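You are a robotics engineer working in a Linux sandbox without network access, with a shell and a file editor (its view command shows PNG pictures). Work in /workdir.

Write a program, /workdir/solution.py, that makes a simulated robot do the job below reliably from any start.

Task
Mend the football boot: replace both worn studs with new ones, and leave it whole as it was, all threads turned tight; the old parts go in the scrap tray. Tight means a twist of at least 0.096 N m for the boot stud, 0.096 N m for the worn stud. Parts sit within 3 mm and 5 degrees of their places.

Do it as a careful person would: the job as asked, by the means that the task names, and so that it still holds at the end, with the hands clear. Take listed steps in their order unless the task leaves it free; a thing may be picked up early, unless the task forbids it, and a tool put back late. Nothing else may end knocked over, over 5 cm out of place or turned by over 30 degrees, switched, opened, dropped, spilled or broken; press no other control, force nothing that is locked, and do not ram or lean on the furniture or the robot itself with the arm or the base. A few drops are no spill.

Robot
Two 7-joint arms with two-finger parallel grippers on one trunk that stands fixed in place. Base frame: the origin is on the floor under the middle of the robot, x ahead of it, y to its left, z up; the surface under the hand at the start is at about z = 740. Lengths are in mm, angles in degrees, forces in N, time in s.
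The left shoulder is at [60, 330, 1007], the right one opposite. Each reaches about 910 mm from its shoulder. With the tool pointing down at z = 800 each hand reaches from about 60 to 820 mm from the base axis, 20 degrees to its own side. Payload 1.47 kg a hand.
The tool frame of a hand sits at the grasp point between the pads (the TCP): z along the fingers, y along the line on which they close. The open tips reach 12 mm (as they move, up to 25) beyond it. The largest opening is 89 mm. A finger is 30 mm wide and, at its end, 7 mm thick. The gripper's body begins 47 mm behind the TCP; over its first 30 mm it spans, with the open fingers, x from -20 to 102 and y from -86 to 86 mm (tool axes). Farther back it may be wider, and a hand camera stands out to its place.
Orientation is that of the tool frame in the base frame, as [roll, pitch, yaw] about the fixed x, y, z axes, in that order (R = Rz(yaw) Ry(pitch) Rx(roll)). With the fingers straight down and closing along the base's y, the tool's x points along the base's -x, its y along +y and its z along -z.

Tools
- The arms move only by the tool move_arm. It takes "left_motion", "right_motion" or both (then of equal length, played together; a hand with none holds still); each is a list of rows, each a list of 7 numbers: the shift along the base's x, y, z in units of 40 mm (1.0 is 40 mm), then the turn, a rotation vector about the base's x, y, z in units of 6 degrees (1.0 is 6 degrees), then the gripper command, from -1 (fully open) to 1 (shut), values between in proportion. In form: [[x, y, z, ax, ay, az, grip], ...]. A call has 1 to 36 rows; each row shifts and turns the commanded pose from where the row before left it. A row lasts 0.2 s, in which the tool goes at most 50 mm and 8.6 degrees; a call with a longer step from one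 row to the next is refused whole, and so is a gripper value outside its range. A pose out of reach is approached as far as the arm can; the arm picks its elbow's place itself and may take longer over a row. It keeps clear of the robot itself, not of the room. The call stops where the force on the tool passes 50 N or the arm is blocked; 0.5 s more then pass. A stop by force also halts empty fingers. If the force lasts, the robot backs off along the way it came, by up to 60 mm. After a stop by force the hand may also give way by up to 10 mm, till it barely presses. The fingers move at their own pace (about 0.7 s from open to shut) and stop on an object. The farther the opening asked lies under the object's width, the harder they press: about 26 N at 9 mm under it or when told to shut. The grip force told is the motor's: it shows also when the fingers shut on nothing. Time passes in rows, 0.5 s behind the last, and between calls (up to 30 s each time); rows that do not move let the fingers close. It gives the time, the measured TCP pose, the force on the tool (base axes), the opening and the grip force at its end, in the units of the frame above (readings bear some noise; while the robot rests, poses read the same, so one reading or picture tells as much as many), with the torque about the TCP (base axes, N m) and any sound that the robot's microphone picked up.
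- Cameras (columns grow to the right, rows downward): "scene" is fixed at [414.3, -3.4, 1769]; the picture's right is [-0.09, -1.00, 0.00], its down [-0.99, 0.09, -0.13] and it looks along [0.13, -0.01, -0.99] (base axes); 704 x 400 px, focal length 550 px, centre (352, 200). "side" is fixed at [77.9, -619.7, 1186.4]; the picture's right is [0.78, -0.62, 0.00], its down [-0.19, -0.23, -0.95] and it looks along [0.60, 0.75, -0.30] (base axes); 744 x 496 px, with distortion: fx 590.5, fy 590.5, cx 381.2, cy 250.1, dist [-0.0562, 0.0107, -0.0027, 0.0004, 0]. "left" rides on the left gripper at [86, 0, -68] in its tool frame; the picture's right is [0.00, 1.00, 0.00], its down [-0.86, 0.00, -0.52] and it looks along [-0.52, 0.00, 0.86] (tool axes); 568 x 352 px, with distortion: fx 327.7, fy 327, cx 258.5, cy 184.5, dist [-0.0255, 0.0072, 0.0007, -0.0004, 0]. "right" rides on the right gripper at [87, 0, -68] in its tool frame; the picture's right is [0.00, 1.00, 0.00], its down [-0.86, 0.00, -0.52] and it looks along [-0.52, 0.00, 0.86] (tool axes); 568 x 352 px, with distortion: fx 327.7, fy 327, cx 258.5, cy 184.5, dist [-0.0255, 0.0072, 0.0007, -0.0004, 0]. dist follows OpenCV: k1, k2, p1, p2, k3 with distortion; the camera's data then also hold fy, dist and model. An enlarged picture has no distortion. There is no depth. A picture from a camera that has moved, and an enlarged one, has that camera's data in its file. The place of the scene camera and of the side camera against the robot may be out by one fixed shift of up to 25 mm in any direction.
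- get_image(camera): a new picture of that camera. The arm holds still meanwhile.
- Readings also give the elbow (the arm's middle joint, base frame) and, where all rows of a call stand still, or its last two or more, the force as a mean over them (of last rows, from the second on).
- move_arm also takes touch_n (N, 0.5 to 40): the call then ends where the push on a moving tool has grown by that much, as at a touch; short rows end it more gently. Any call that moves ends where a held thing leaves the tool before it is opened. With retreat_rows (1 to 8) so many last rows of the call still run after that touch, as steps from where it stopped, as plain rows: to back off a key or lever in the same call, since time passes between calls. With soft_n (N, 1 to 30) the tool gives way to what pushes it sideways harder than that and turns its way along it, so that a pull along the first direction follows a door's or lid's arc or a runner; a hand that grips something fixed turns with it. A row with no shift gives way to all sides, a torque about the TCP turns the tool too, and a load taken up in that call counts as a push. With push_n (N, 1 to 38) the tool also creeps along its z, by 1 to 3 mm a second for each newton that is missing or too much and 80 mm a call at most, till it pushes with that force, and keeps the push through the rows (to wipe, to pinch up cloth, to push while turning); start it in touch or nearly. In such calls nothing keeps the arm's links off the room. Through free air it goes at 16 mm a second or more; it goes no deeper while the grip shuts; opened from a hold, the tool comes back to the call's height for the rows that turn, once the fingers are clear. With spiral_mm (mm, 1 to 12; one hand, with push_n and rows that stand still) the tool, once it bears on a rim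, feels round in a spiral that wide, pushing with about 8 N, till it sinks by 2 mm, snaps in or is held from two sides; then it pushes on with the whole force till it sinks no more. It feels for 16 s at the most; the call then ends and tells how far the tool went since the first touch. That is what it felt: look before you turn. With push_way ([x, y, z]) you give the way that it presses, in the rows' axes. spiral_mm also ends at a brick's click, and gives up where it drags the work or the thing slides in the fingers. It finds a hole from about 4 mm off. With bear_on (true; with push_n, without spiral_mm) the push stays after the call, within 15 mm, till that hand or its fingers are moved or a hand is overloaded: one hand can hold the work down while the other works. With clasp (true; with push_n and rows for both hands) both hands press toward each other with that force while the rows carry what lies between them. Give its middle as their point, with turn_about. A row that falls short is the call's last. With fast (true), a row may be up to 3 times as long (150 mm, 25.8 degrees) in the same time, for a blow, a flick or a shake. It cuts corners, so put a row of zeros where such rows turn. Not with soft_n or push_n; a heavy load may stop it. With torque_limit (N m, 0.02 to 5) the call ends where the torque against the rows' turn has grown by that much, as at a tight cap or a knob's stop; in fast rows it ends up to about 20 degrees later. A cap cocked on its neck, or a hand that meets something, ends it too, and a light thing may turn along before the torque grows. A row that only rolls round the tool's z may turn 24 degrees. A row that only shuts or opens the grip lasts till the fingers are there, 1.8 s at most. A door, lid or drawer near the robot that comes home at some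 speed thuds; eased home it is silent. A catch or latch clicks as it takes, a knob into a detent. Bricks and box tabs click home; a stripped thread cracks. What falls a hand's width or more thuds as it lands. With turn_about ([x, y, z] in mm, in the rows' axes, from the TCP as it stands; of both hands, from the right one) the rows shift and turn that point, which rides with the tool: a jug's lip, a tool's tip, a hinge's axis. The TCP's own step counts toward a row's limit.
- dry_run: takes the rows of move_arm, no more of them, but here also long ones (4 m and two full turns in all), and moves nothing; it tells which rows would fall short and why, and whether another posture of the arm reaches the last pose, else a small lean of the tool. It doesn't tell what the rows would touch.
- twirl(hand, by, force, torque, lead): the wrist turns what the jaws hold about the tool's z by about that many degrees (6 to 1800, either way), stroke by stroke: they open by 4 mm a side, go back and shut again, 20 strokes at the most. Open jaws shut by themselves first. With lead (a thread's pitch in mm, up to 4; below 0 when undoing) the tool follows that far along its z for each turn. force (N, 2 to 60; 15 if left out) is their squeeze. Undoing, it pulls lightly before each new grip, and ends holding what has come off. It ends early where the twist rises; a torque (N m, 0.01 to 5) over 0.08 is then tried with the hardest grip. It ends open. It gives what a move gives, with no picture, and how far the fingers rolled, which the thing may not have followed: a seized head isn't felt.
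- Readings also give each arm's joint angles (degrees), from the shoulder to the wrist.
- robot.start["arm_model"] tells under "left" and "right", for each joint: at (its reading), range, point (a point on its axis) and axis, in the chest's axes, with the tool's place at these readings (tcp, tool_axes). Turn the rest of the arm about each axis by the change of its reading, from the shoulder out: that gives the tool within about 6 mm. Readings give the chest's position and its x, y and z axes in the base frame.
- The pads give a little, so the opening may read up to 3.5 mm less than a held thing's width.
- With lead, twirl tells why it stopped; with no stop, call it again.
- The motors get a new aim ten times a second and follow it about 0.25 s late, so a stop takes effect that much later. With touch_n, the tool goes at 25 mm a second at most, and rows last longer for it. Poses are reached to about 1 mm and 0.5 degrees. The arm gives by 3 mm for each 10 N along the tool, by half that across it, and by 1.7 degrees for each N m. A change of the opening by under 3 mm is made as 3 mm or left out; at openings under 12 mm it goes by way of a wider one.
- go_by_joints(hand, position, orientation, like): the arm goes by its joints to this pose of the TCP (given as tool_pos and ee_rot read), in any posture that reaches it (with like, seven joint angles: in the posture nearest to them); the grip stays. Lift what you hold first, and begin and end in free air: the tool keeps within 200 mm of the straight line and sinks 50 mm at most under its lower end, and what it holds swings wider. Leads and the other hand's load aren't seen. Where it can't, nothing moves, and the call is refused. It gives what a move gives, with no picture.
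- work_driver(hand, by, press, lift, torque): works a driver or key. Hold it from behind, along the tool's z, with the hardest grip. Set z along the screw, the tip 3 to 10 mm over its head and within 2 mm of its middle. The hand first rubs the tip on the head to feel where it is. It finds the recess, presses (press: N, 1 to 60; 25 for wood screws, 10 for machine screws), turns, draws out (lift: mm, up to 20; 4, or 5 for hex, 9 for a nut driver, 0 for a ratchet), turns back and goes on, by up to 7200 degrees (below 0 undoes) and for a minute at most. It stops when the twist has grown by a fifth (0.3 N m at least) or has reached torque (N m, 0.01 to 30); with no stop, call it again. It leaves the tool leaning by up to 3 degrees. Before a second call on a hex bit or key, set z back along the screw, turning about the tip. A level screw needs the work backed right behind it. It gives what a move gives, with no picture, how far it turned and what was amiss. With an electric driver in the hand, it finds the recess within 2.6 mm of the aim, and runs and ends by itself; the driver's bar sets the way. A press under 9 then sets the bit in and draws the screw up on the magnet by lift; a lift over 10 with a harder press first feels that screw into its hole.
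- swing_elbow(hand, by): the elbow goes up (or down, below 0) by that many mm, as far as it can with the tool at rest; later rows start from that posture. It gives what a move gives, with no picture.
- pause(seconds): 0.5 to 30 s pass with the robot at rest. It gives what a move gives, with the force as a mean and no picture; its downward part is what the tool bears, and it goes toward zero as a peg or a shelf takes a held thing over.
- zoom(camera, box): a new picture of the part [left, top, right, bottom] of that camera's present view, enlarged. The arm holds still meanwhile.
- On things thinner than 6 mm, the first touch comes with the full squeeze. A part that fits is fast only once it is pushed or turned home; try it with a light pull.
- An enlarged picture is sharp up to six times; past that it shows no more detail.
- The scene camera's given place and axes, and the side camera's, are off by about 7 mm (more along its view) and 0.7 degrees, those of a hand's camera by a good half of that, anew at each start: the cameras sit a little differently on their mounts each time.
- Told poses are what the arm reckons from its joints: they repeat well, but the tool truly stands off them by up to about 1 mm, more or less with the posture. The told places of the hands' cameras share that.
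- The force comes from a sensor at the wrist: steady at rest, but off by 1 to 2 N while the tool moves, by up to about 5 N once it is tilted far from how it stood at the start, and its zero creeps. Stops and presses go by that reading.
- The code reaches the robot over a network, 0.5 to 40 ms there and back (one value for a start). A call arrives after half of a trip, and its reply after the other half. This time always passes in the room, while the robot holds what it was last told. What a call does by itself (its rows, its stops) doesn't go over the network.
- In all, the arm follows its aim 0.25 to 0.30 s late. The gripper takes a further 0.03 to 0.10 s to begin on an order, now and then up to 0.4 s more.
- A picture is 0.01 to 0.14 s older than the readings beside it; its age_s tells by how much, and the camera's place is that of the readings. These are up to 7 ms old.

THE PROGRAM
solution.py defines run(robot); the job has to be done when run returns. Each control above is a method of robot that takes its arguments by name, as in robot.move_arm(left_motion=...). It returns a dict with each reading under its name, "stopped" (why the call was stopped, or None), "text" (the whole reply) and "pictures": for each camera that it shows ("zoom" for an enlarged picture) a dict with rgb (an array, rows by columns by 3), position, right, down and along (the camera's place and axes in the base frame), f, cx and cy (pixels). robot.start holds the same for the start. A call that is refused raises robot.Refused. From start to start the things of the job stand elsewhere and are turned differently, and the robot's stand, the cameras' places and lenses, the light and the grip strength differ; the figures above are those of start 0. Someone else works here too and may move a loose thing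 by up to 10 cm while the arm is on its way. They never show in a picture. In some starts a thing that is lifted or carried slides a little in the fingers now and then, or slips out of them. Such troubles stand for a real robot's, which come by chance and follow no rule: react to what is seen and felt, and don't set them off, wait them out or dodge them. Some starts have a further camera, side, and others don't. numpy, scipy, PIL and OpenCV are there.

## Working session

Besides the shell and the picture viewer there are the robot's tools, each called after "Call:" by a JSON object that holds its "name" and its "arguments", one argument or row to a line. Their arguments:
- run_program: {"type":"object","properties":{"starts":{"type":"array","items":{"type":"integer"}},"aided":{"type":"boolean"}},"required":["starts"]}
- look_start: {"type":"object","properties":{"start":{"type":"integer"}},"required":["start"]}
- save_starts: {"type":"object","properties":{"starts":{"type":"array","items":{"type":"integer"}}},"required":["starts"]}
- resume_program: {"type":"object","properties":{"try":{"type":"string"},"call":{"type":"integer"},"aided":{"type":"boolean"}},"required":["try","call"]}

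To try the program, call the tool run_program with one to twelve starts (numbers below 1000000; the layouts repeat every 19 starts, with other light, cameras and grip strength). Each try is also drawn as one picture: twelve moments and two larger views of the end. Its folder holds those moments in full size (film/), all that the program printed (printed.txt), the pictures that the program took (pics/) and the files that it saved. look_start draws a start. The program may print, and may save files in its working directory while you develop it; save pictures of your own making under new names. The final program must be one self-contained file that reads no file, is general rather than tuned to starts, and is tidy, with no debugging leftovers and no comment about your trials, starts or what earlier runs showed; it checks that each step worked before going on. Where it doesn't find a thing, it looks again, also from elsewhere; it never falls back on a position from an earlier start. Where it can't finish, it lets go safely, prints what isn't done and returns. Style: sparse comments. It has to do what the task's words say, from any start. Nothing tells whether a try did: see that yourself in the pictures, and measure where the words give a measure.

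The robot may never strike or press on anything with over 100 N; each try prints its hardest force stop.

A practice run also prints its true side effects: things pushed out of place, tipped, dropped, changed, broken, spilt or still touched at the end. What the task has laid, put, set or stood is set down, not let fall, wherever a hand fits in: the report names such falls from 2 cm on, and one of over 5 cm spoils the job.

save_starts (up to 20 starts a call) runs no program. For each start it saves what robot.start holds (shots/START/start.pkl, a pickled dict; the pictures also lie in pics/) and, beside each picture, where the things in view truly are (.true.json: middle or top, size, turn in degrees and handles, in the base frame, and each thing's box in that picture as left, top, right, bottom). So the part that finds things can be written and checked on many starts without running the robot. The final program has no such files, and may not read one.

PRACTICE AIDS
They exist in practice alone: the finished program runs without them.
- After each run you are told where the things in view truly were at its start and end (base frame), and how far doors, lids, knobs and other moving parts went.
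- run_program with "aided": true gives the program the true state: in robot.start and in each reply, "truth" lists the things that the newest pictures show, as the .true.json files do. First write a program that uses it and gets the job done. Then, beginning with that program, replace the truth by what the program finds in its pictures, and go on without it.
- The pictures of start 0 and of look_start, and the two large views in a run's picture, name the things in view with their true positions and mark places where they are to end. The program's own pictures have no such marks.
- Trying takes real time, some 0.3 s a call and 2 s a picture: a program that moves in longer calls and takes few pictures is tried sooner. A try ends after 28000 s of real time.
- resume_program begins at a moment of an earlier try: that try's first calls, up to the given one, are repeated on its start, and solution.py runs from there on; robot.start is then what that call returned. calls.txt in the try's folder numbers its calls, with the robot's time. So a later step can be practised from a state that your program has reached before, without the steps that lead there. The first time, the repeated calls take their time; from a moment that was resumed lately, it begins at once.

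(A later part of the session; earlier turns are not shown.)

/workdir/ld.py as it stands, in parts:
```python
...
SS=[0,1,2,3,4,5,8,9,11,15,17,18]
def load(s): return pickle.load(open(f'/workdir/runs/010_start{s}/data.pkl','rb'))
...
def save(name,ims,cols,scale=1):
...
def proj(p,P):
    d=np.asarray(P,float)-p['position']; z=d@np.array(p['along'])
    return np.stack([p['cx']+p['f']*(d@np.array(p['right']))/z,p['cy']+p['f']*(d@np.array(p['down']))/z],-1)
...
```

View /workdir/v/a.png

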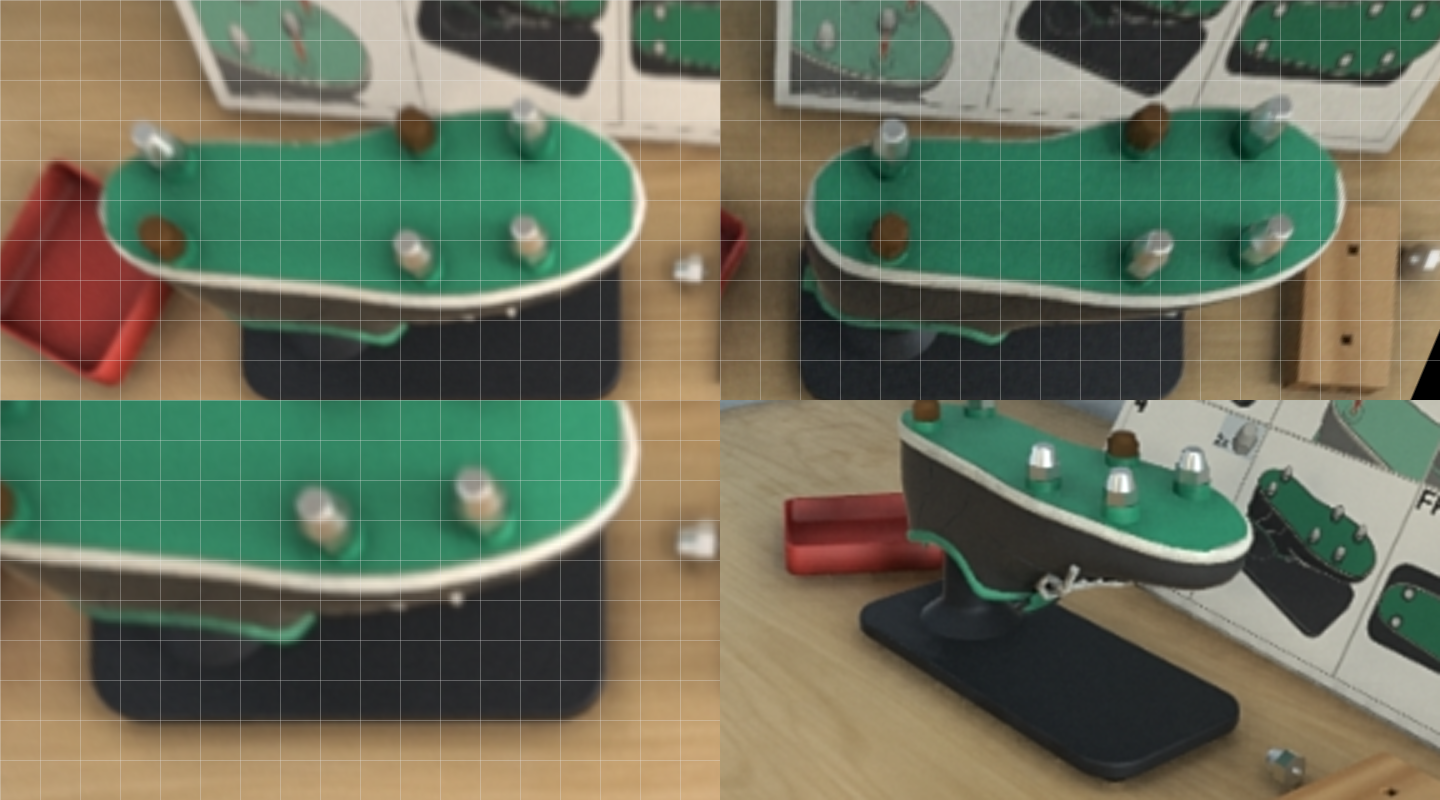

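```bash
cd /workdir; python - <<'E'
from ld import *
ims=[]
for s in [0,1,4,15]:
    D=load(s)
    for sh in D['shots']:
        if sh['name']=='loose':
            uv=proj(sh['pic'],sh['P']).astype(int); im=cv2.copyMakeBorder(sh['pic']['rgb'],200,200,200,200,0)
            ims.append(im[uv[1]+200-150:uv[1]+200+150,uv[0]+200-150:uv[0]+200+150])
D=load(4)
for sh in D['shots']:
    if sh['name']=='cal':
        uv=proj(sh['pic'],sh['P']).astype(int); im=cv2.copyMakeBorder(sh['pic']['rgb'],200,200,200,200,0)
        ims.append(cv2.resize(im[uv[1]+200-200:uv[1]+200+200,uv[0]+200-200:uv[0]+200+200],(300,300)))
save('a',ims[:20],5,1)
E
```

```text
(no output)
```

View /workdir/v/a.png

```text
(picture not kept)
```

```bash
cd /workdir; mkdir -p src; cat > src/p1.py <<'E'
"""Replace the two worn studs of a football boot. Lengths are in mm, angles in degrees."""
import itertools
from dataclasses import dataclass

import cv2
import numpy as np
from scipy.spatial.transform import Rotation

UP = np.array([0.0, 0.0, 1.0])
TOOL_DOWN = np.diag([-1.0, 1.0, -1.0])

TABLE_Z = 740.0
SOLE_Z = TABLE_Z + 146
SEAT_Z = TABLE_Z + 153
PLATE_Z = TABLE_Z + 11
BLOCK_Z = TABLE_Z + 18
TRAY_FLOOR_Z = TABLE_Z + 4
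TRAY_RIM_Z = TABLE_Z + 25

SHANK = 5.0
HEX_HEIGHT = 8.0
PITCH = 0.8
FULL_GAP = 88.9
FINGER_TIP = 25.0
FINGER_HALF = 15.0


# ---------------------------------------------------------------- geometry

def turn(rotvec):
    return Rotation.from_rotvec(np.radians(rotvec)).as_matrix()


def spin(angle):
    return turn(np.multiply.outer(angle, UP))


def rotvec_of(matrix):
    return np.degrees(Rotation.from_matrix(matrix).as_rotvec())


def unit(v):
    return v / np.maximum(np.linalg.norm(v, axis=-1, keepdims=True), 1e-9)


def heading(v):
    return np.degrees(np.arctan2(v[1], v[0]))


def angle_between(a, b):
    return np.degrees(np.arccos(np.clip(unit(a) @ unit(b), -1, 1)))


def swing(a, b):
    """The shortest rotation vector that takes direction a to direction b."""
    return unit(np.cross(a, b)) * angle_between(a, b)


def at_height(p, z):
    return np.array([p[0], p[1], z], float)


@dataclass
class Pose:
    p: np.ndarray
    R: np.ndarray

    def __matmul__(self, other):
        if isinstance(other, Pose):
            return Pose(self.p + self.R @ other.p, self.R @ other.R)
        return np.asarray(other, float) @ self.R.T + self.p

    @property
    def inverse(self):
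        return Pose(-self.R.T @ self.p, self.R.T)

    @property
    def axis(self):
        return self.R[:, 2]

    def moved(self, shift):
        return Pose(self.p + shift, self.R)


E
cat > src/p2.py <<'E'
# ---------------------------------------------------------------- pictures and edge fitting

class View:
    """An undistorted picture and the camera's pose (x right, y down, z along)."""

    def __init__(self, picture, camera):
        self.rgb = np.asarray(picture["rgb"])
        self.camera = camera
        self.f = picture["f"]
        self.centre = np.array([picture["cx"], picture["cy"]]) - 0.5
        self._edges = {}

    def project(self, points):
        local = self.camera.inverse @ points
        return self.centre + self.f * local[..., :2] / np.maximum(local[..., 2:], 1.0)

    def on_plane(self, pixels, z):
        flat = (np.asarray(pixels, float) - self.centre) / self.f
        rays = np.concatenate([flat, np.ones_like(flat[..., :1])], -1) @ self.camera.R.T
        return self.camera.p + rays * (z - self.camera.p[2]) / np.minimum(rays[..., 2:], -0.05)

    def scale_at(self, point):
        return self.f / max((self.camera.inverse @ point)[2], 1.0)

    def edges(self, blur):
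        if blur not in self._edges:
            self._edges[blur] = cv2.GaussianBlur(self.edges(0), (0, 0), blur) if blur else edge_field(self.rgb)
        return self._edges[blur]


def edge_field(rgb, floor=0.008):
    """Per pixel the doubled angle of the colour gradient as a vector, of length 1 on any clear edge."""
    smooth = np.log(cv2.GaussianBlur(rgb.astype(np.float32), (0, 0), 1.2) + 30)
    gx, gy = (cv2.Sobel(smooth, cv2.CV_32F, *d, scale=1 / 8) for d in ((1, 0), (0, 1)))
    xx, yy, xy = (gx * gx).mean(2), (gy * gy).mean(2), (gx * gy).mean(2)
    return np.dstack([xx - yy, 2 * xy]) / (xx + yy + floor ** 2)[..., None]


def sample(image, pixels):
    flat = np.asarray(pixels, np.float32)
    return cv2.remap(image, flat.reshape(-1, flat.shape[-2], 2), None, cv2.INTER_LINEAR)


def edge_weights(runs):
    """What edge_field shows on image edges with these directions, times their lengths."""
    dx, dy = runs[..., 0], runs[..., 1]
    length = np.hypot(dx, dy) + 1e-9
    return np.stack([dy * dy - dx * dx, -2 * dx * dy], -1) / length[..., None], length


def edge_match(view, points, runs, blur):
    """Mean agreement (up to 1) of the picture with each set of short model edges."""
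    pixels = view.project(points)
    weights, length = edge_weights(view.project(points + runs) - pixels)
    return (sample(view.edges(blur), pixels) * weights).sum((-1, -2)) / length.sum(-1)


class Shape:
    """The edges of a stack of convex frusta: (sides, lower radius, lower z, upper radius, upper z)."""

    def __init__(self, *frusta):
        self.solids, rows = [], []
        for sides, r0, z0, r1, z1 in frusta:
            ring = spin(np.arange(sides) * 360 / sides)[:, :, 0]
            low, high = ring * r0 + UP * z0, ring * r1 + UP * z1
            faces = unit(np.cross(np.roll(low, -1, 0) - low, high - low))
            self.solids.append((np.vstack([faces, UP, -UP]), np.r_[(faces * low).sum(1), z1, -z0]))
            for k in range(sides):
                for a, b, other, sharp in ((low[k], high[k], faces[k - 1], sides == 6),
                                           (low[k], low[(k + 1) % sides], -UP, True),
                                           (high[k], high[(k + 1) % sides], UP, sides == 6)):
                    count = int(np.ceil(np.linalg.norm(b - a) / 1.5))
                    rows += [(a + (b - a) * (i + 0.5) / count, (b - a) / count, faces[k], other, sharp)
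                             for i in range(count)]
        self.points, self.runs, self.face_a, self.face_b, self.sharp = map(np.array, zip(*rows))
        self.height = frusta[-1][-1]

    def visible(self, eye):
        """Points and runs of the edges that show from eye, in the shape's own frame."""
        rays = unit(eye - self.points)
        a, b = (rays * self.face_a).sum(1) > 0, (rays * self.face_b).sum(1) > 0
        shows = np.where(self.sharp, a | b, a ^ b)
        for normals, offsets in self.solids:
            closing = rays @ normals.T
            reach = (offsets - 0.15 - self.points @ normals.T) / np.where(closing == 0, 1e-9, closing)
            enters = np.where(closing < 0, reach, 0).max(1)
            shows &= enters >= np.where(closing >= 0, reach, np.inf).min(1)
        return self.points[shows], self.runs[shows]


# A stud's frame sits in the middle of the face that bears on the boot; z points to its tip, x to a corner.
NEW_STUD = Shape((12, 2.3, -SHANK, 2.5, 0), (6, 9.8, 0, 9.8, HEX_HEIGHT), (18, 8.2, HEX_HEIGHT, 5.4, 17.8))
WORN_STUD = Shape((12, 2.3, -SHANK, 2.5, 0), (6, 9.8, 0, 9.8, HEX_HEIGHT), (18, 8.2, HEX_HEIGHT, 6.9, 12.2))


def climb(score, spread, rounds=18, count=160):
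    """Cross-entropy search around zero; score(samples, mean, progress) rates a batch."""
    random = np.random.default_rng(0)
    mean, factor = np.zeros(len(spread)), np.diag(spread).astype(float)
    for i in range(rounds):
        samples = mean + random.standard_normal((count, len(factor))) @ factor
        best = samples[np.argsort(-score(samples, mean, i / rounds))[:count // 8]]
        factor = np.vstack([0.6 * factor, 0.8 * (best - mean) / np.sqrt(len(best))])
        factor = np.linalg.qr(factor, mode="r")
        mean = best.mean(0)
    return mean


def refine_stud(views, shape, guess, shift=(1.2, 1.2, 0.5), twist=(2, 2, 5), slack=3.0):
    """Fit a stud near guess. shift and twist are the spreads (base axes); returns the pose and the match."""
    spread = np.r_[shift, twist]
    pivot = guess @ (UP * HEX_HEIGHT / 2)

    def poses(samples):
        R = turn(samples[:, 3:]) @ guess.R
        return pivot + samples[:, :3] - R[:, :, 2] * HEX_HEIGHT / 2, R

    def match(samples, mean, blur):
        p, R = poses(np.vstack([samples, mean]))
        total = 0
        for view in views:
            points, runs = shape.visible(Pose(p[-1], R[-1]).inverse @ view.camera.p)
            back = R[:-1].transpose(0, 2, 1)
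            pixels = max(1, round(blur * view.scale_at(pivot)))
            total = total + edge_match(view, points @ back + p[:-1, None], runs @ back, pixels)
        return total / len(views)

    def score(samples, mean, progress):
        doubt = ((samples / (slack * spread)) ** 2).sum(1)
        return match(samples, mean, 0.6 if progress < 0.25 else 0.3 if progress < 0.5 else 0.15) - 0.02 * doubt

    best = climb(score, spread)
    p, R = poses(best[None])
    return Pose(p[0], R[0]), float(match(best[None], best, 0.15)[0])


def stamp_match(field, pixels, weights):
    """For every pixel, the agreement of an edge field with edges at these offsets from it."""
    size = int(np.abs(pixels).max()) + 2
    kernel = np.zeros((2 * size + 1, 2 * size + 1, 2), np.float32)
    cols, rows = (np.round(pixels).astype(int) + size).T
    np.add.at(kernel, (rows, cols), weights)
    return sum(cv2.filter2D(field[..., c], -1, kernel[..., c], borderType=cv2.BORDER_CONSTANT) for c in (0, 1))


def search_stud(views, shape, near, stances, radius, keep=4):
    """Search a disc for a stud in the given stances, each an orientation and the heights it may have."""
    steps = np.arange(-radius, radius + 0.1, 0.5)
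    grid = np.array([(x, y, 0) for x in steps for y in steps if np.hypot(x, y) <= radius])
    shrink = [min(1.0, 2.5 / view.scale_at(near)) for view in views]
    fields = [cv2.resize(view.edges(max(1, round(0.6 * view.scale_at(near)))), None, fx=k, fy=k,
                         interpolation=cv2.INTER_AREA) for view, k in zip(views, shrink)]
    found = []
    for R, heights in stances:
        guess = Pose(at_height(near - R[:, 2] * 6, np.mean(heights)), R)
        places = np.array([grid + at_height(guess.p, z) for z in heights])
        total = 0
        for view, field, k in zip(views, fields, shrink):
            points, runs = shape.visible(guess.inverse @ view.camera.p)
            pixels = view.project(guess @ points)
            weights, length = edge_weights(view.project(guess @ (points + runs)) - pixels)
            match = stamp_match(field, (pixels - view.project(guess.p)) * k, weights / length.sum())
            total = total + sample(match, (view.project(places) + 0.5) * k - 0.5)
        found.append((total.max(), Pose(places.reshape(-1, 3)[total.argmax()], R)))
    found.sort(key=lambda entry: -entry[0])
    return max((refine_stud(views, shape, pose) for _, pose in found[:keep]), key=lambda fit: fit[1])


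def upright_stances(*heights):
    return [(spin(roll), heights) for roll in range(0, 60, 10)]


def resting_stances(*floors):
    """The ways a loose stud can rest on level surfaces at these heights."""
    floors = np.array(floors)
    stances = upright_stances(*floors + SHANK, BLOCK_Z)
    for yaw in range(0, 360, 10):
        stances += [(spin(yaw) @ turn([0, 90, 0]), floors + 8.5), (spin(yaw) @ turn([0, 106, 0]), floors + 10.4)]
    return stances


E
cat > tv.py <<'E'
from ld import *
import time
exec(open('src/p1.py').read()); exec(open('src/p2.py').read())
def mkview(p,corr=None):
    cam=Pose(np.array(p['position'],float),Rotation.from_matrix(np.array([p['right'],p['down'],p['along']]).T).as_matrix())
    return View(p,cam if corr is None else cam@corr)
def draw(view,shape,pose,size=300,half=None,col=(255,0,255)):
    im=view.rgb.copy(); pts,runs=shape.visible(pose.inverse@view.camera.p)
    for u in view.project(pose@pts): cv2.circle(im,tuple((u*16).astype(int)),14,col,-1,cv2.LINE_AA,4)
    c=view.project(pose@(UP*6)).astype(int); h=half or int(view.scale_at(pose.p)*19)
    im=cv2.copyMakeBorder(im,600,600,600,600,0); c=np.clip(c,-300,800)+600
    return cv2.resize(im[c[1]-h:c[1]+h,c[0]-h:c[0]+h],(size,size),interpolation=cv2.INTER_AREA)
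E
cat > t1.py <<'E'
from tv import *
ims=[]
for s in SS:
    D=load(s); L=[sh for sh in D['shots'] if sh['name']=='loose']
    for i in range(0,len(L),2):
        P=np.array(L[i]['P']); tr=[t for t in D['truth'] if t.get('centre')==list(P)][0]
        for sh in L[i:i+2]:
            t0=time.time(); v=mkview(sh['pic'])
            pose,m=search_stud([v],NEW_STUD,P+[3,-3,0],resting_stances(740),14)
            print(s,P,tr['tilt'],tr['yaw'],'->',(pose@(UP*6.5)-P).round(1),'tilt %.1f head %.1f m %.2f t %.1f'%(angle_between(pose.axis,UP),heading(pose.axis),m,time.time()-t0))
            ims.append(draw(v,NEW_STUD,pose,200))
save('a',ims,8)
E
python t1.py
```

```text
0 [ 647. -283.  749.] 106 -146.0 -> [-1.6 -1.6 -1. ] tilt 105.4 head -82.3 m 0.66 t 0.9
0 [ 647. -283.  749.] 106 -146.0 -> [-2.1  0.2 -1. ] tilt 104.8 head -82.0 m 0.63 t 0.7
0 [ 638. -168.  748.] 90 -4.0 -> [-2.5 -1.2  0. ] tilt 90.0 head 87.0 m 0.73 t 0.8
0 [ 638. -168.  748.] 90 -4.0 -> [5.1 1.6 0.4] tilt 107.6 head 89.0 m 0.26 t 0.9
1 [ 712. -246.  749.] 106 -73.0 -> [ 1.6 -0.4 -1.1] tilt 106.2 head 42.7 m 0.65 t 0.9
1 [ 712. -246.  749.] 106 -73.0 -> [ 0.4 -1.4 -1.2] tilt 106.0 head 43.2 m 0.60 t 0.9
1 [ 581. -288.  748.] 90 -119.0 -> [ 1.4 -1.2 -0.1] tilt 90.8 head 150.9 m 0.75 t 0.6
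1 [ 581. -288.  748.] 90 -119.0 -> [ 0.1 -2.2  0.1] tilt 92.3 head 151.2 m 0.67 t 0.7
2 [ 572. -234.  764.] 0 96.0 -> [  5.6   3.7 -11.8] tilt 1.0 head -38.6 m 0.67 t 0.7
2 [ 572. -234.  764.] 0 96.0 -> [4.6 4.  0.2] tilt 1.6 head 174.0 m 0.82 t 0.6
2 [ 688. -192.  749.] 106 51.0 -> [-0.5  3.  -0.8] tilt 106.3 head -38.7 m 0.72 t 0.6
2 [ 688. -192.  749.] 106 51.0 -> [ 4.5  3.8 -0.7] tilt 105.9 head -38.6 m 0.72 t 0.6
3 [ 628. -230.  764.] 0 90.0 -> [ 2.5 -0.2  0.5] tilt 1.6 head -170.2 m 0.86 t 0.6
3 [ 628. -230.  764.] 0 90.0 -> [ 2.9 -2.6  0.6] tilt 1.2 head 150.0 m 0.84 t 0.6
3 [ 728. -197.  751.] 0 -164.0 -> [ 2.5 -0.4  0.5] tilt 1.2 head 176.6 m 0.73 t 0.7
3 [ 728. -197.  751.] 0 -164.0 -> [ 2.2 -2.6  0.8] tilt 1.4 head 149.5 m 0.82 t 0.7
4 [ 587. -300.  751.] 0 58.0 -> [-3.1 -4.1  0.5] tilt 1.0 head -157.3 m 0.78 t 0.7
4 [ 587. -300.  751.] 0 58.0 -> [-4.1  0.   0.5] tilt 2.6 head 99.8 m 0.69 t 0.7
4 [ 629. -196.  749.] 106 -174.0 -> [-2.4 -3.3 -0.7] tilt 105.7 head 95.9 m 0.68 t 1.0
4 [ 629. -196.  749.] 106 -174.0 -> [-4.   1.1 -0.4] tilt 107.3 head 95.3 m 0.75 t 0.7
5 [ 597. -199.  749.] 106 -155.0 -> [-3.3  4.7 -0.8] tilt 105.7 head -90.6 m 0.65 t 0.6
5 [ 597. -199.  749.] 106 -155.0 -> [ 2.6  5.2 -1. ] tilt 105.6 head -90.1 m 0.63 t 0.8
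5 [ 742. -298.  749.] 106 -57.0 -> [-2.8  4.5 -0.8] tilt 106.1 head 7.6 m 0.68 t 0.8
5 [ 742. -298.  749.] 106 -57.0 -> [ 3.4  4.6 -0.9] tilt 106.1 head 6.8 m 0.66 t 0.7
8 [ 600. -144.  751.] 0 2.0 -> [-0.9  2.8 -0.1] tilt 1.3 head 169.9 m 0.82 t 0.9
8 [ 600. -144.  751.] 0 2.0 -> [ 2.5  1.5 -0. ] tilt 1.1 head 137.8 m 0.85 t 0.7
8 [ 519. -166.  749.] 106 -114.0 -> [-0.5  3.  -0.9] tilt 108.0 head -178.6 m 0.70 t 0.9
8 [ 519. -166.  749.] 106 -114.0 -> [-1.1  4.5  2.7] tilt 5.2 head -171.4 m 0.39 t 0.7
9 [ 612. -284.  749.] 106 2.0 -> [-1.1 -4.5 -0.6] tilt 104.9 head -115.1 m 0.75 t 0.8
9 [ 612. -284.  749.] 106 2.0 -> [-3.5 -1.6 -0.5] tilt 105.2 head -114.9 m 0.68 t 0.6
9 [ 492. -190.  748.] 90 125.0 -> [-0.6 -4.2  0.2] tilt 90.0 head 35.6 m 0.69 t 0.7
9 [ 492. -190.  748.] 90 125.0 -> [-3.6 -1.7  0.2] tilt 90.1 head 36.3 m 0.69 t 0.6
11 [ 726. -226.  749.] 106 41.0 -> [-0.6 -6.2 -0.8] tilt 106.2 head 105.3 m 0.61 t 0.7
11 [ 726. -226.  749.] 106 41.0 -> [-3.2 -4.  -0.9] tilt 107.0 head 104.5 m 0.60 t 0.6
11 [ 685. -277.  764.] 0 80.0 -> [-0.4 -5.6  0.3] tilt 1.2 head 178.1 m 0.80 t 0.7
11 [ 685. -277.  764.] 0 80.0 -> [-2.8 -2.8  0.3] tilt 1.5 head 144.9 m 0.81 t 1.0
15 [ 539. -234.  748.] 90 33.0 -> [ 7.6 -4.3  0.8] tilt 89.4 head -58.2 m 0.67 t 0.7
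15 [ 539. -234.  748.] 90 33.0 -> [ 2.  -7.5  0.5] tilt 89.8 head -56.7 m 0.66 t 0.8
15 [ 676. -232.  748.] 90 -146.0 -> [ 7.4 -4.1  0.7] tilt 89.4 head -57.0 m 0.68 t 1.1
15 [ 676. -232.  748.] 90 -146.0 -> [ 1.7 -7.1  0.5] tilt 90.2 head -55.7 m 0.66 t 0.7
17 [ 575. -265.  764.] 0 104.0 -> [-6.   3.7 -0. ] tilt 3.3 head 170.4 m 0.75 t 0.9
17 [ 575. -265.  764.] 0 104.0 -> [  2.3   4.  -11.4] tilt 0.8 head -153.9 m 0.76 t 0.6
17 [ 569. -187.  748.] 90 -97.0 -> [-5.8  3.5 -0.1] tilt 92.2 head -5.9 m 0.67 t 0.8
17 [ 569. -187.  748.] 90 -97.0 -> [-1.   6.7 -0.2] tilt 92.1 head -7.3 m 0.63 t 0.9
18 [ 581. -375.  749.] 106 -174.0 -> [-5.4  2.6 -0.5] tilt 106.3 head -110.7 m 0.71 t 0.9
18 [ 581. -375.  749.] 106 -174.0 -> [-3.3  5.1 -0.6] tilt 105.8 head -110.5 m 0.68 t 1.0
18 [ 637. -282.  749.] 106 -10.0 -> [-5.8  2.7 -0.6] tilt 105.4 head 80.2 m 0.74 t 0.8
18 [ 637. -282.  749.] 106 -10.0 -> [-3.7  5.8 -0.4] tilt 106.1 head 80.0 m 0.79 t 0.7
```

View /workdir/v/a.png

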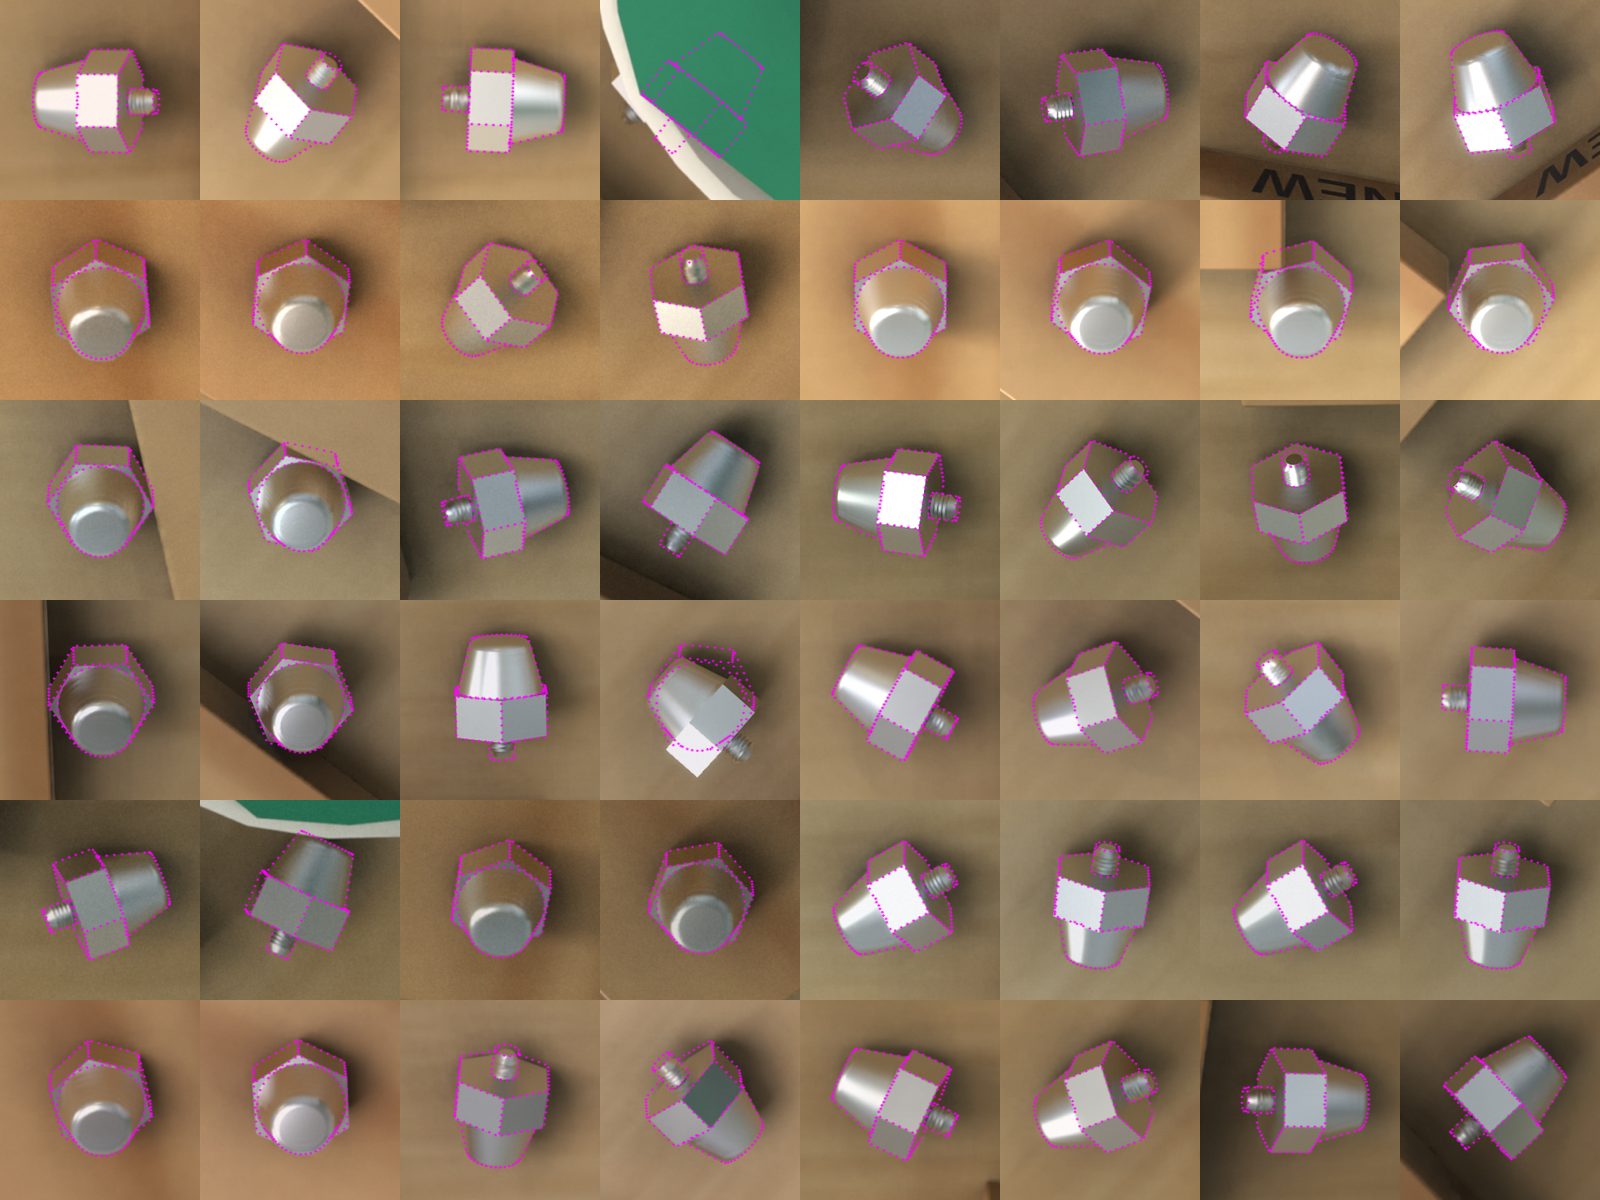

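```bash
cd /workdir; cat > src/p2b.py <<'E'
# The outline of an open finger as its camera sees it, in the tool's frame.
FINGER_OUTLINE = np.array([(15, 51.5, 0), (15, 51.5, 12), (15, 44.45, 12), (-15, 44.45, 12), (-15, 44.45, -10)])


def fit_mount(view):
    """The true pose of a hand camera on its tool, from a view (posed in tool axes) of the open fingers."""
    grey = view.rgb.astype(np.float32).mean(2)
    dark, light = np.percentile(grey, [5, 50])
    backdrop = np.clip((grey - dark) / (light - dark) * 2.5 - 0.6, 0, 1).astype(np.float32)
    outlines = FINGER_OUTLINE, (FINGER_OUTLINE * [1, -1, 1])[::-1]
    runs = np.vstack([np.diff(line, axis=0) for line in outlines])
    starts = np.vstack([line[:-1] for line in outlines])
    points = np.vstack([starts + runs * t for t in np.linspace(0.3, 0.7, 7)])
    runs = unit(np.tile(runs, (7, 1)))
    normals = unit(view.project(points + runs) - view.project(points))[:, ::-1] * [-1, 1]
    spread = np.array([2.5, 2.5, 2.5, 0.25, 0.25, 0.25])
    soft = {blur: cv2.GaussianBlur(backdrop, (0, 0), blur) for blur in (12, 5, 2)}

    def contrast(samples, blur):
        pixels = view.project(points @ turn(samples[:, 3:]).transpose(0, 2, 1) + samples[:, None, :3])
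        return (sample(soft[blur], pixels + normals * blur) - sample(soft[blur], pixels - normals * blur)).mean(1)

    def score(samples, _, progress):
        blur = 12 if progress < 0.2 else 5 if progress < 0.4 else 2
        return contrast(samples, blur) - 0.002 * ((samples / spread) ** 2).sum(1)

    best = climb(score, spread, rounds=30, count=300)
    return Pose(best[:3], turn(best[3:])).inverse @ view.camera, float(contrast(best[None], 2)[0])


E
cat >> tv.py <<'E'
exec(open('src/p2b.py').read())
def toolpose(sh): return Pose(*pose(sh['read'],sh['h']))
def calib(D):
    C={}
    for sh in D['shots']:
        if sh['name']=='fingers':
            v=mkview(sh['pic']); told=toolpose(sh).inverse@v.camera; v.camera=told
            m,q=fit_mount(v); C[sh['h']]=(told.inverse@m,q,v,m,told)
    return C
E
cat > t2.py <<'E'
from tv import *
ims=[];A=[]
for s in SS:
    D=load(s); C=calib(D)
    for h,(c,q,v,m,told) in C.items():
        print(s,h,'q %.2f'%q,'true',m.p.round(1),'told',told.p.round(1),rotvec_of(m.R@told.R.T).round(2)); A.append(m.p)
        v.camera=m; im=v.rgb.copy()
        for sg in (1,-1): cv2.polylines(im,[(v.project(FINGER_OUTLINE*[1,sg,1])*16).astype(int)],False,(255,0,255),1,cv2.LINE_AA,4)
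        ims.append(cv2.resize(np.hstack([im[140:340,:130],im[140:340,-130:]]),None,fx=2,fy=2,interpolation=cv2.INTER_CUBIC))
print(np.mean(A,0),np.std(A,0))
save('a',ims[:6],3)
E
python t2.py
```

```text
0 left q 0.56 true [ 84.5  -1.8 -67.1] told [ 86.9   0.1 -68.2] [-0.12 -0.1   0.12]
0 right q 0.59 true [ 85.9   1.1 -71.1] told [ 86.8  -0.9 -67.5] [-0.12 -0.11  0.07]
1 left q 0.61 true [ 88.2  -2.3 -62.1] told [ 86.2  -0.7 -67.9] [ 0.08 -0.18 -0.09]
1 right q 0.61 true [ 90.1   1.4 -70.3] told [ 85.7   0.2 -67.1] [ 0.06 -0.17 -0.03]
2 left q 0.56 true [ 89.2  -2.5 -67.9] told [ 86.4  -0.1 -67.6] [ 0.07 -0.11 -0.11]
2 right q 0.57 true [ 85.9  -4.3 -70.6] told [ 85.5   0.  -67.3] [ 0.08 -0.1  -0.09]
3 left q 0.57 true [ 86.1  -1.1 -61.6] told [ 87.2  -0.1 -68.3] [-0.12 -0.24  0.14]
3 right q 0.61 true [ 89.7  -0.8 -67.5] told [ 86.1  -0.8 -67.1] [-0.23 -0.15  0.18]
4 left q 0.56 true [ 85.9   1.2 -72.5] told [ 86.9  -0.1 -68. ] [ 0.09 -0.1  -0.15]
4 right q 0.58 true [ 84.8   3.3 -67.9] told [ 86.2  -1.2 -67.2] [ 0.04 -0.14 -0.14]
5 left q 0.61 true [ 83.8   0.3 -62.9] told [ 86.7  -0.2 -67.8] [ 0.02 -0.24 -0.01]
5 right q 0.62 true [ 84.3  -4.9 -69.3] told [ 85.8  -1.1 -67.2] [ 0.01 -0.17  0.04]
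8 left q 0.56 true [ 87.2  -2.4 -66.6] told [ 87.1  -0.  -68.1] [ 0.08 -0.14 -0.14]
8 right q 0.65 true [ 88.4  -4.  -72.2] told [ 87.2  -0.9 -67.5] [-0.07 -0.11  0.07]
9 left q 0.48 true [ 84.8  -1.2 -65.2] told [ 86.8  -0.5 -68.1] [-0.3  -0.02  0.26]
9 right q 0.51 true [ 85.1   2.6 -67.5] told [ 85.6   0.  -67.2] [-0.18  0.05  0.31]
11 left q 0.64 true [ 87.2  -2.  -71.4] told [ 86.7  -0.3 -68. ] [ 0.   -0.11  0.03]
11 right q 0.62 true [ 86.9   4.  -69.5] told [ 85.7  -0.3 -67.3] [ 0.06 -0.09 -0.15]
15 left q 0.53 true [ 84.4   2.1 -62.2] told [ 87.    0.  -68.2] [-0.19 -0.1   0.06]
15 right q 0.64 true [ 91.2   2.4 -63.7] told [ 86.6  -1.1 -67.3] [ 0.   -0.34 -0.06]
17 left q 0.48 true [ 81.8  -4.6 -67.5] told [ 86.5  -0.6 -68.3] [ 0.14 -0.06 -0.27]
17 right q 0.51 true [ 84.6  -2.  -71.8] told [ 88.2   0.6 -65.7] [ 0.17  0.01 -0.01]
18 left q 0.49 true [ 91.7  -1.2 -70.5] told [ 86.3   0.5 -68.2] [ 0.61 -0.   -0.76]
18 right q 0.44 true [ 82.9  -0.7 -66. ] told [ 86.3   0.8 -69. ] [ 0.29 -0.05 -0.2 ]
[ 86.43801641  -0.73279066 -67.70494661] [2.54969761 2.50060942 3.30993407]
```

View /workdir/v/a.png

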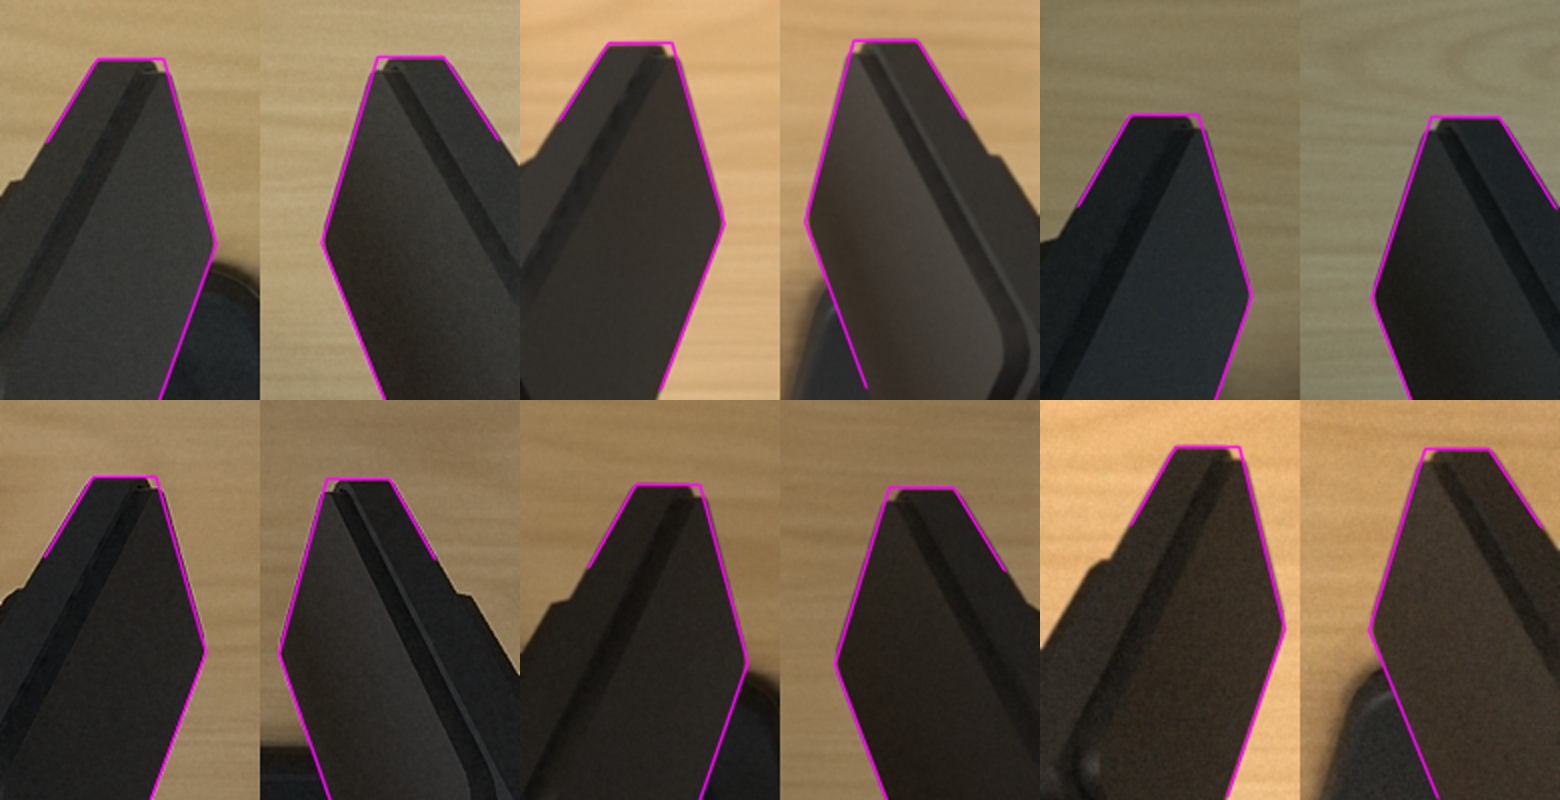

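```bash
cd /workdir; cat > t3.py <<'E'
from tv import *
ims=[];E={'loose':[],'cal':[]}
for s in SS:
    D=load(s); C=calib(D)
    L=[sh for sh in D['shots'] if sh['name']=='loose']
    for i in range(0,len(L),2):
        P=np.array(L[i]['P']); vs=[mkview(sh['pic'],C['right'][0]) for sh in L[i:i+2]]
        ps,m=search_stud(vs,NEW_STUD,P+[3,-3,0],resting_stances(740),14)
        E['loose'].append(ps@(UP*6.5)-P)
        print(s,'loose',(ps@(UP*6.5)-P).round(1),'tilt %.1f m %.2f z %.1f'%(angle_between(ps.axis,UP),m,ps.p[2]))
    for h,shape in (('right',NEW_STUD),('left',WORN_STUD)):
        o=[]
        for sh in D['shots']:
            if sh['name']=='cal' and sh['h']==h:
                v=mkview(sh['pic'],C[h][0]); P=np.array(sh['P'])
                ps,m=search_stud([v],shape,P,upright_stances(893),8,2)
                ps,m=refine_stud([v],shape,Pose(at_height(ps.p,893),spin(heading(ps.R[:,0]))),(.7,.7,.01),(.01,.01,3))
                T=toolpose(sh); o.append((ps.p[:2]-P[:2],T.R[:2,:2],m)); ims.append(draw(v,shape,ps,260))
        A=np.vstack([np.hstack([np.eye(2),R]) for _,R,_ in o]); b=np.concatenate([e for e,_,_ in o])
        x=np.linalg.lstsq(A,b,rcond=None)[0]; E['cal'].append(x)
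        print(s,h,'world',x[:2].round(2),'tool',x[2:].round(2),'res %.2f'%np.abs(A@x-b).max(),[round(m,2) for *_,m in o])
for k in E: print(k,np.mean(E[k],0).round(2),np.std(E[k],0).round(2))
save('a',ims[:18],6)
E
python t3.py
```

```text
0 loose [0.8 0.8 1.2] tilt 107.4 m 0.55 z 752.1
0 loose [0.4 4.1 3.8] tilt 0.8 m 0.27 z 745.3
0 right world [ 0.01 -0.24] tool [0.69 0.96] res 0.08 [0.72, 0.67, 0.65]
0 left world [-0.51 -0.3 ] tool [ 0.78 -0.15] res 0.19 [0.71, 0.68, 0.61]
1 loose [-0.   0.7 -1.5] tilt 106.5 m 0.62 z 749.3
1 loose [-0.3 -0.2 -0.5] tilt 90.1 m 0.69 z 747.5
1 right world [0.28 0.9 ] tool [ 1.53 -0.22] res 0.08 [0.69, 0.7, 0.66]
1 left world [0.27 0.47] tool [0.88 0.63] res 0.02 [0.66, 0.65, 0.64]
2 loose [ 2.8 -0.8 -2.4] tilt 1.5 m 0.74 z 755.1
2 loose [ 2.9 -1.2 -3.5] tilt 106.8 m 0.66 z 747.4
2 right world [ 1.94 -0.37] tool [0.81 0.05] res 0.07 [0.79, 0.74, 0.69]
2 left world [ 0.61 -1.66] tool [0.02 0.33] res 0.04 [0.75, 0.73, 0.74]
3 loose [ 1.1  0.3 -1. ] tilt 2.7 m 0.62 z 756.5
3 loose [0.2 0.1 0.3] tilt 1.2 m 0.58 z 744.8
3 right world [ 0.29 -1.16] tool [1.28 0.93] res 0.09 [0.75, 0.7, 0.67]
3 left world [0.21 0.17] tool [0.23 0.3 ] res 0.11 [0.7, 0.71, 0.66]
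4 loose [ 1.   0.7 -2. ] tilt 1.0 m 0.62 z 742.5
4 loose [ 1.6  1.4 -3.1] tilt 106.6 m 0.69 z 747.8
4 right world [ 0.78 -0.22] tool [1.18 1.31] res 0.22 [0.75, 0.72, 0.65]
4 left world [-0.17 -0.08] tool [ 0.96 -0.06] res 0.25 [0.72, 0.67, 0.64]
5 loose [ 0.   0.8 -0.3] tilt 106.2 m 0.47 z 750.5
5 loose [ 0.9  0.4 -0.6] tilt 106.0 m 0.38 z 750.2
5 right world [ 0.75 -1.02] tool [1.3  1.05] res 0.15 [0.7, 0.7, 0.65]
5 left world [-1.25 -0.74] tool [0.08 0.34] res 0.10 [0.74, 0.71, 0.7]
8 loose [ 0.3 -0.2  1.7] tilt 1.0 m 0.69 z 746.2
8 loose [ 1.3  0.1 -0.7] tilt 106.7 m 0.58 z 750.2
8 right world [-0.32 -0.72] tool [0.08 0.78] res 0.03 [0.71, 0.7, 0.67]
8 left world [-0.21  0.46] tool [ 0.46 -0.1 ] res 0.40 [0.75, 0.67, 0.66]
9 loose [-0.3 -1.1 -3.5] tilt 105.9 m 0.55 z 747.3
9 loose [-0.3 -1.5  0.2] tilt 90.3 m 0.57 z 748.2
9 right world [ 1.11 -0.11] tool [ 1.75 -0.37] res 0.06 [0.74, 0.71, 0.68]
9 left world [ 0.24 -0.34] tool [0.4  0.68] res 0.05 [0.68, 0.71, 0.69]
11 loose [ 0.6 -1.9 -2. ] tilt 106.9 m 0.61 z 748.9
11 loose [ 1.2 -1.1 -1.6] tilt 0.8 m 0.75 z 755.9
11 right world [ 0.96 -0.27] tool [1.7  0.39] res 0.19 [0.73, 0.68, 0.65]
11 left world [0.55 0.22] tool [0.77 0.25] res 0.08 [0.73, 0.7, 0.67]
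15 loose [ 1.2 -0.7  3.7] tilt 89.0 m 0.58 z 751.6
15 loose [ 0.7 -0.2  3.3] tilt 92.0 m 0.60 z 751.6
15 right world [-0.15  0.47] tool [0.61 1.09] res 0.15 [0.67, 0.65, 0.61]
15 left world [ 0.26 -0.06] tool [0.49 0.09] res 0.04 [0.71, 0.67, 0.61]
17 loose [0.5 0.6 0. ] tilt 1.8 m 0.76 z 757.5
17 loose [0.6 0.2 0.9] tilt 89.7 m 0.62 z 748.9
17 right world [1.24 0.34] tool [ 2.17 -0.25] res 0.27 [0.6, 0.59, 0.54]
17 left world [ 0.37 -0.61] tool [1.49 0.48] res 0.12 [0.66, 0.65, 0.59]
18 loose [-3.   0.7 -2.9] tilt 105.8 m 0.55 z 747.8
18 loose [-4.   2.2 -0.6] tilt 106.2 m 0.47 z 750.2
18 right world [-1.33  0.8 ] tool [ 3.69 -1.27] res 0.20 [0.44, 0.42, 0.42]
18 left world [-0.31  0.86] tool [ 0.6  -1.27] res 0.31 [0.76, 0.73, 0.68]
loose [ 0.41  0.18 -0.46] [1.45 1.23 2.07]
cal [ 0.23 -0.13  1.    0.25] [0.72 0.64 0.79 0.65]
```

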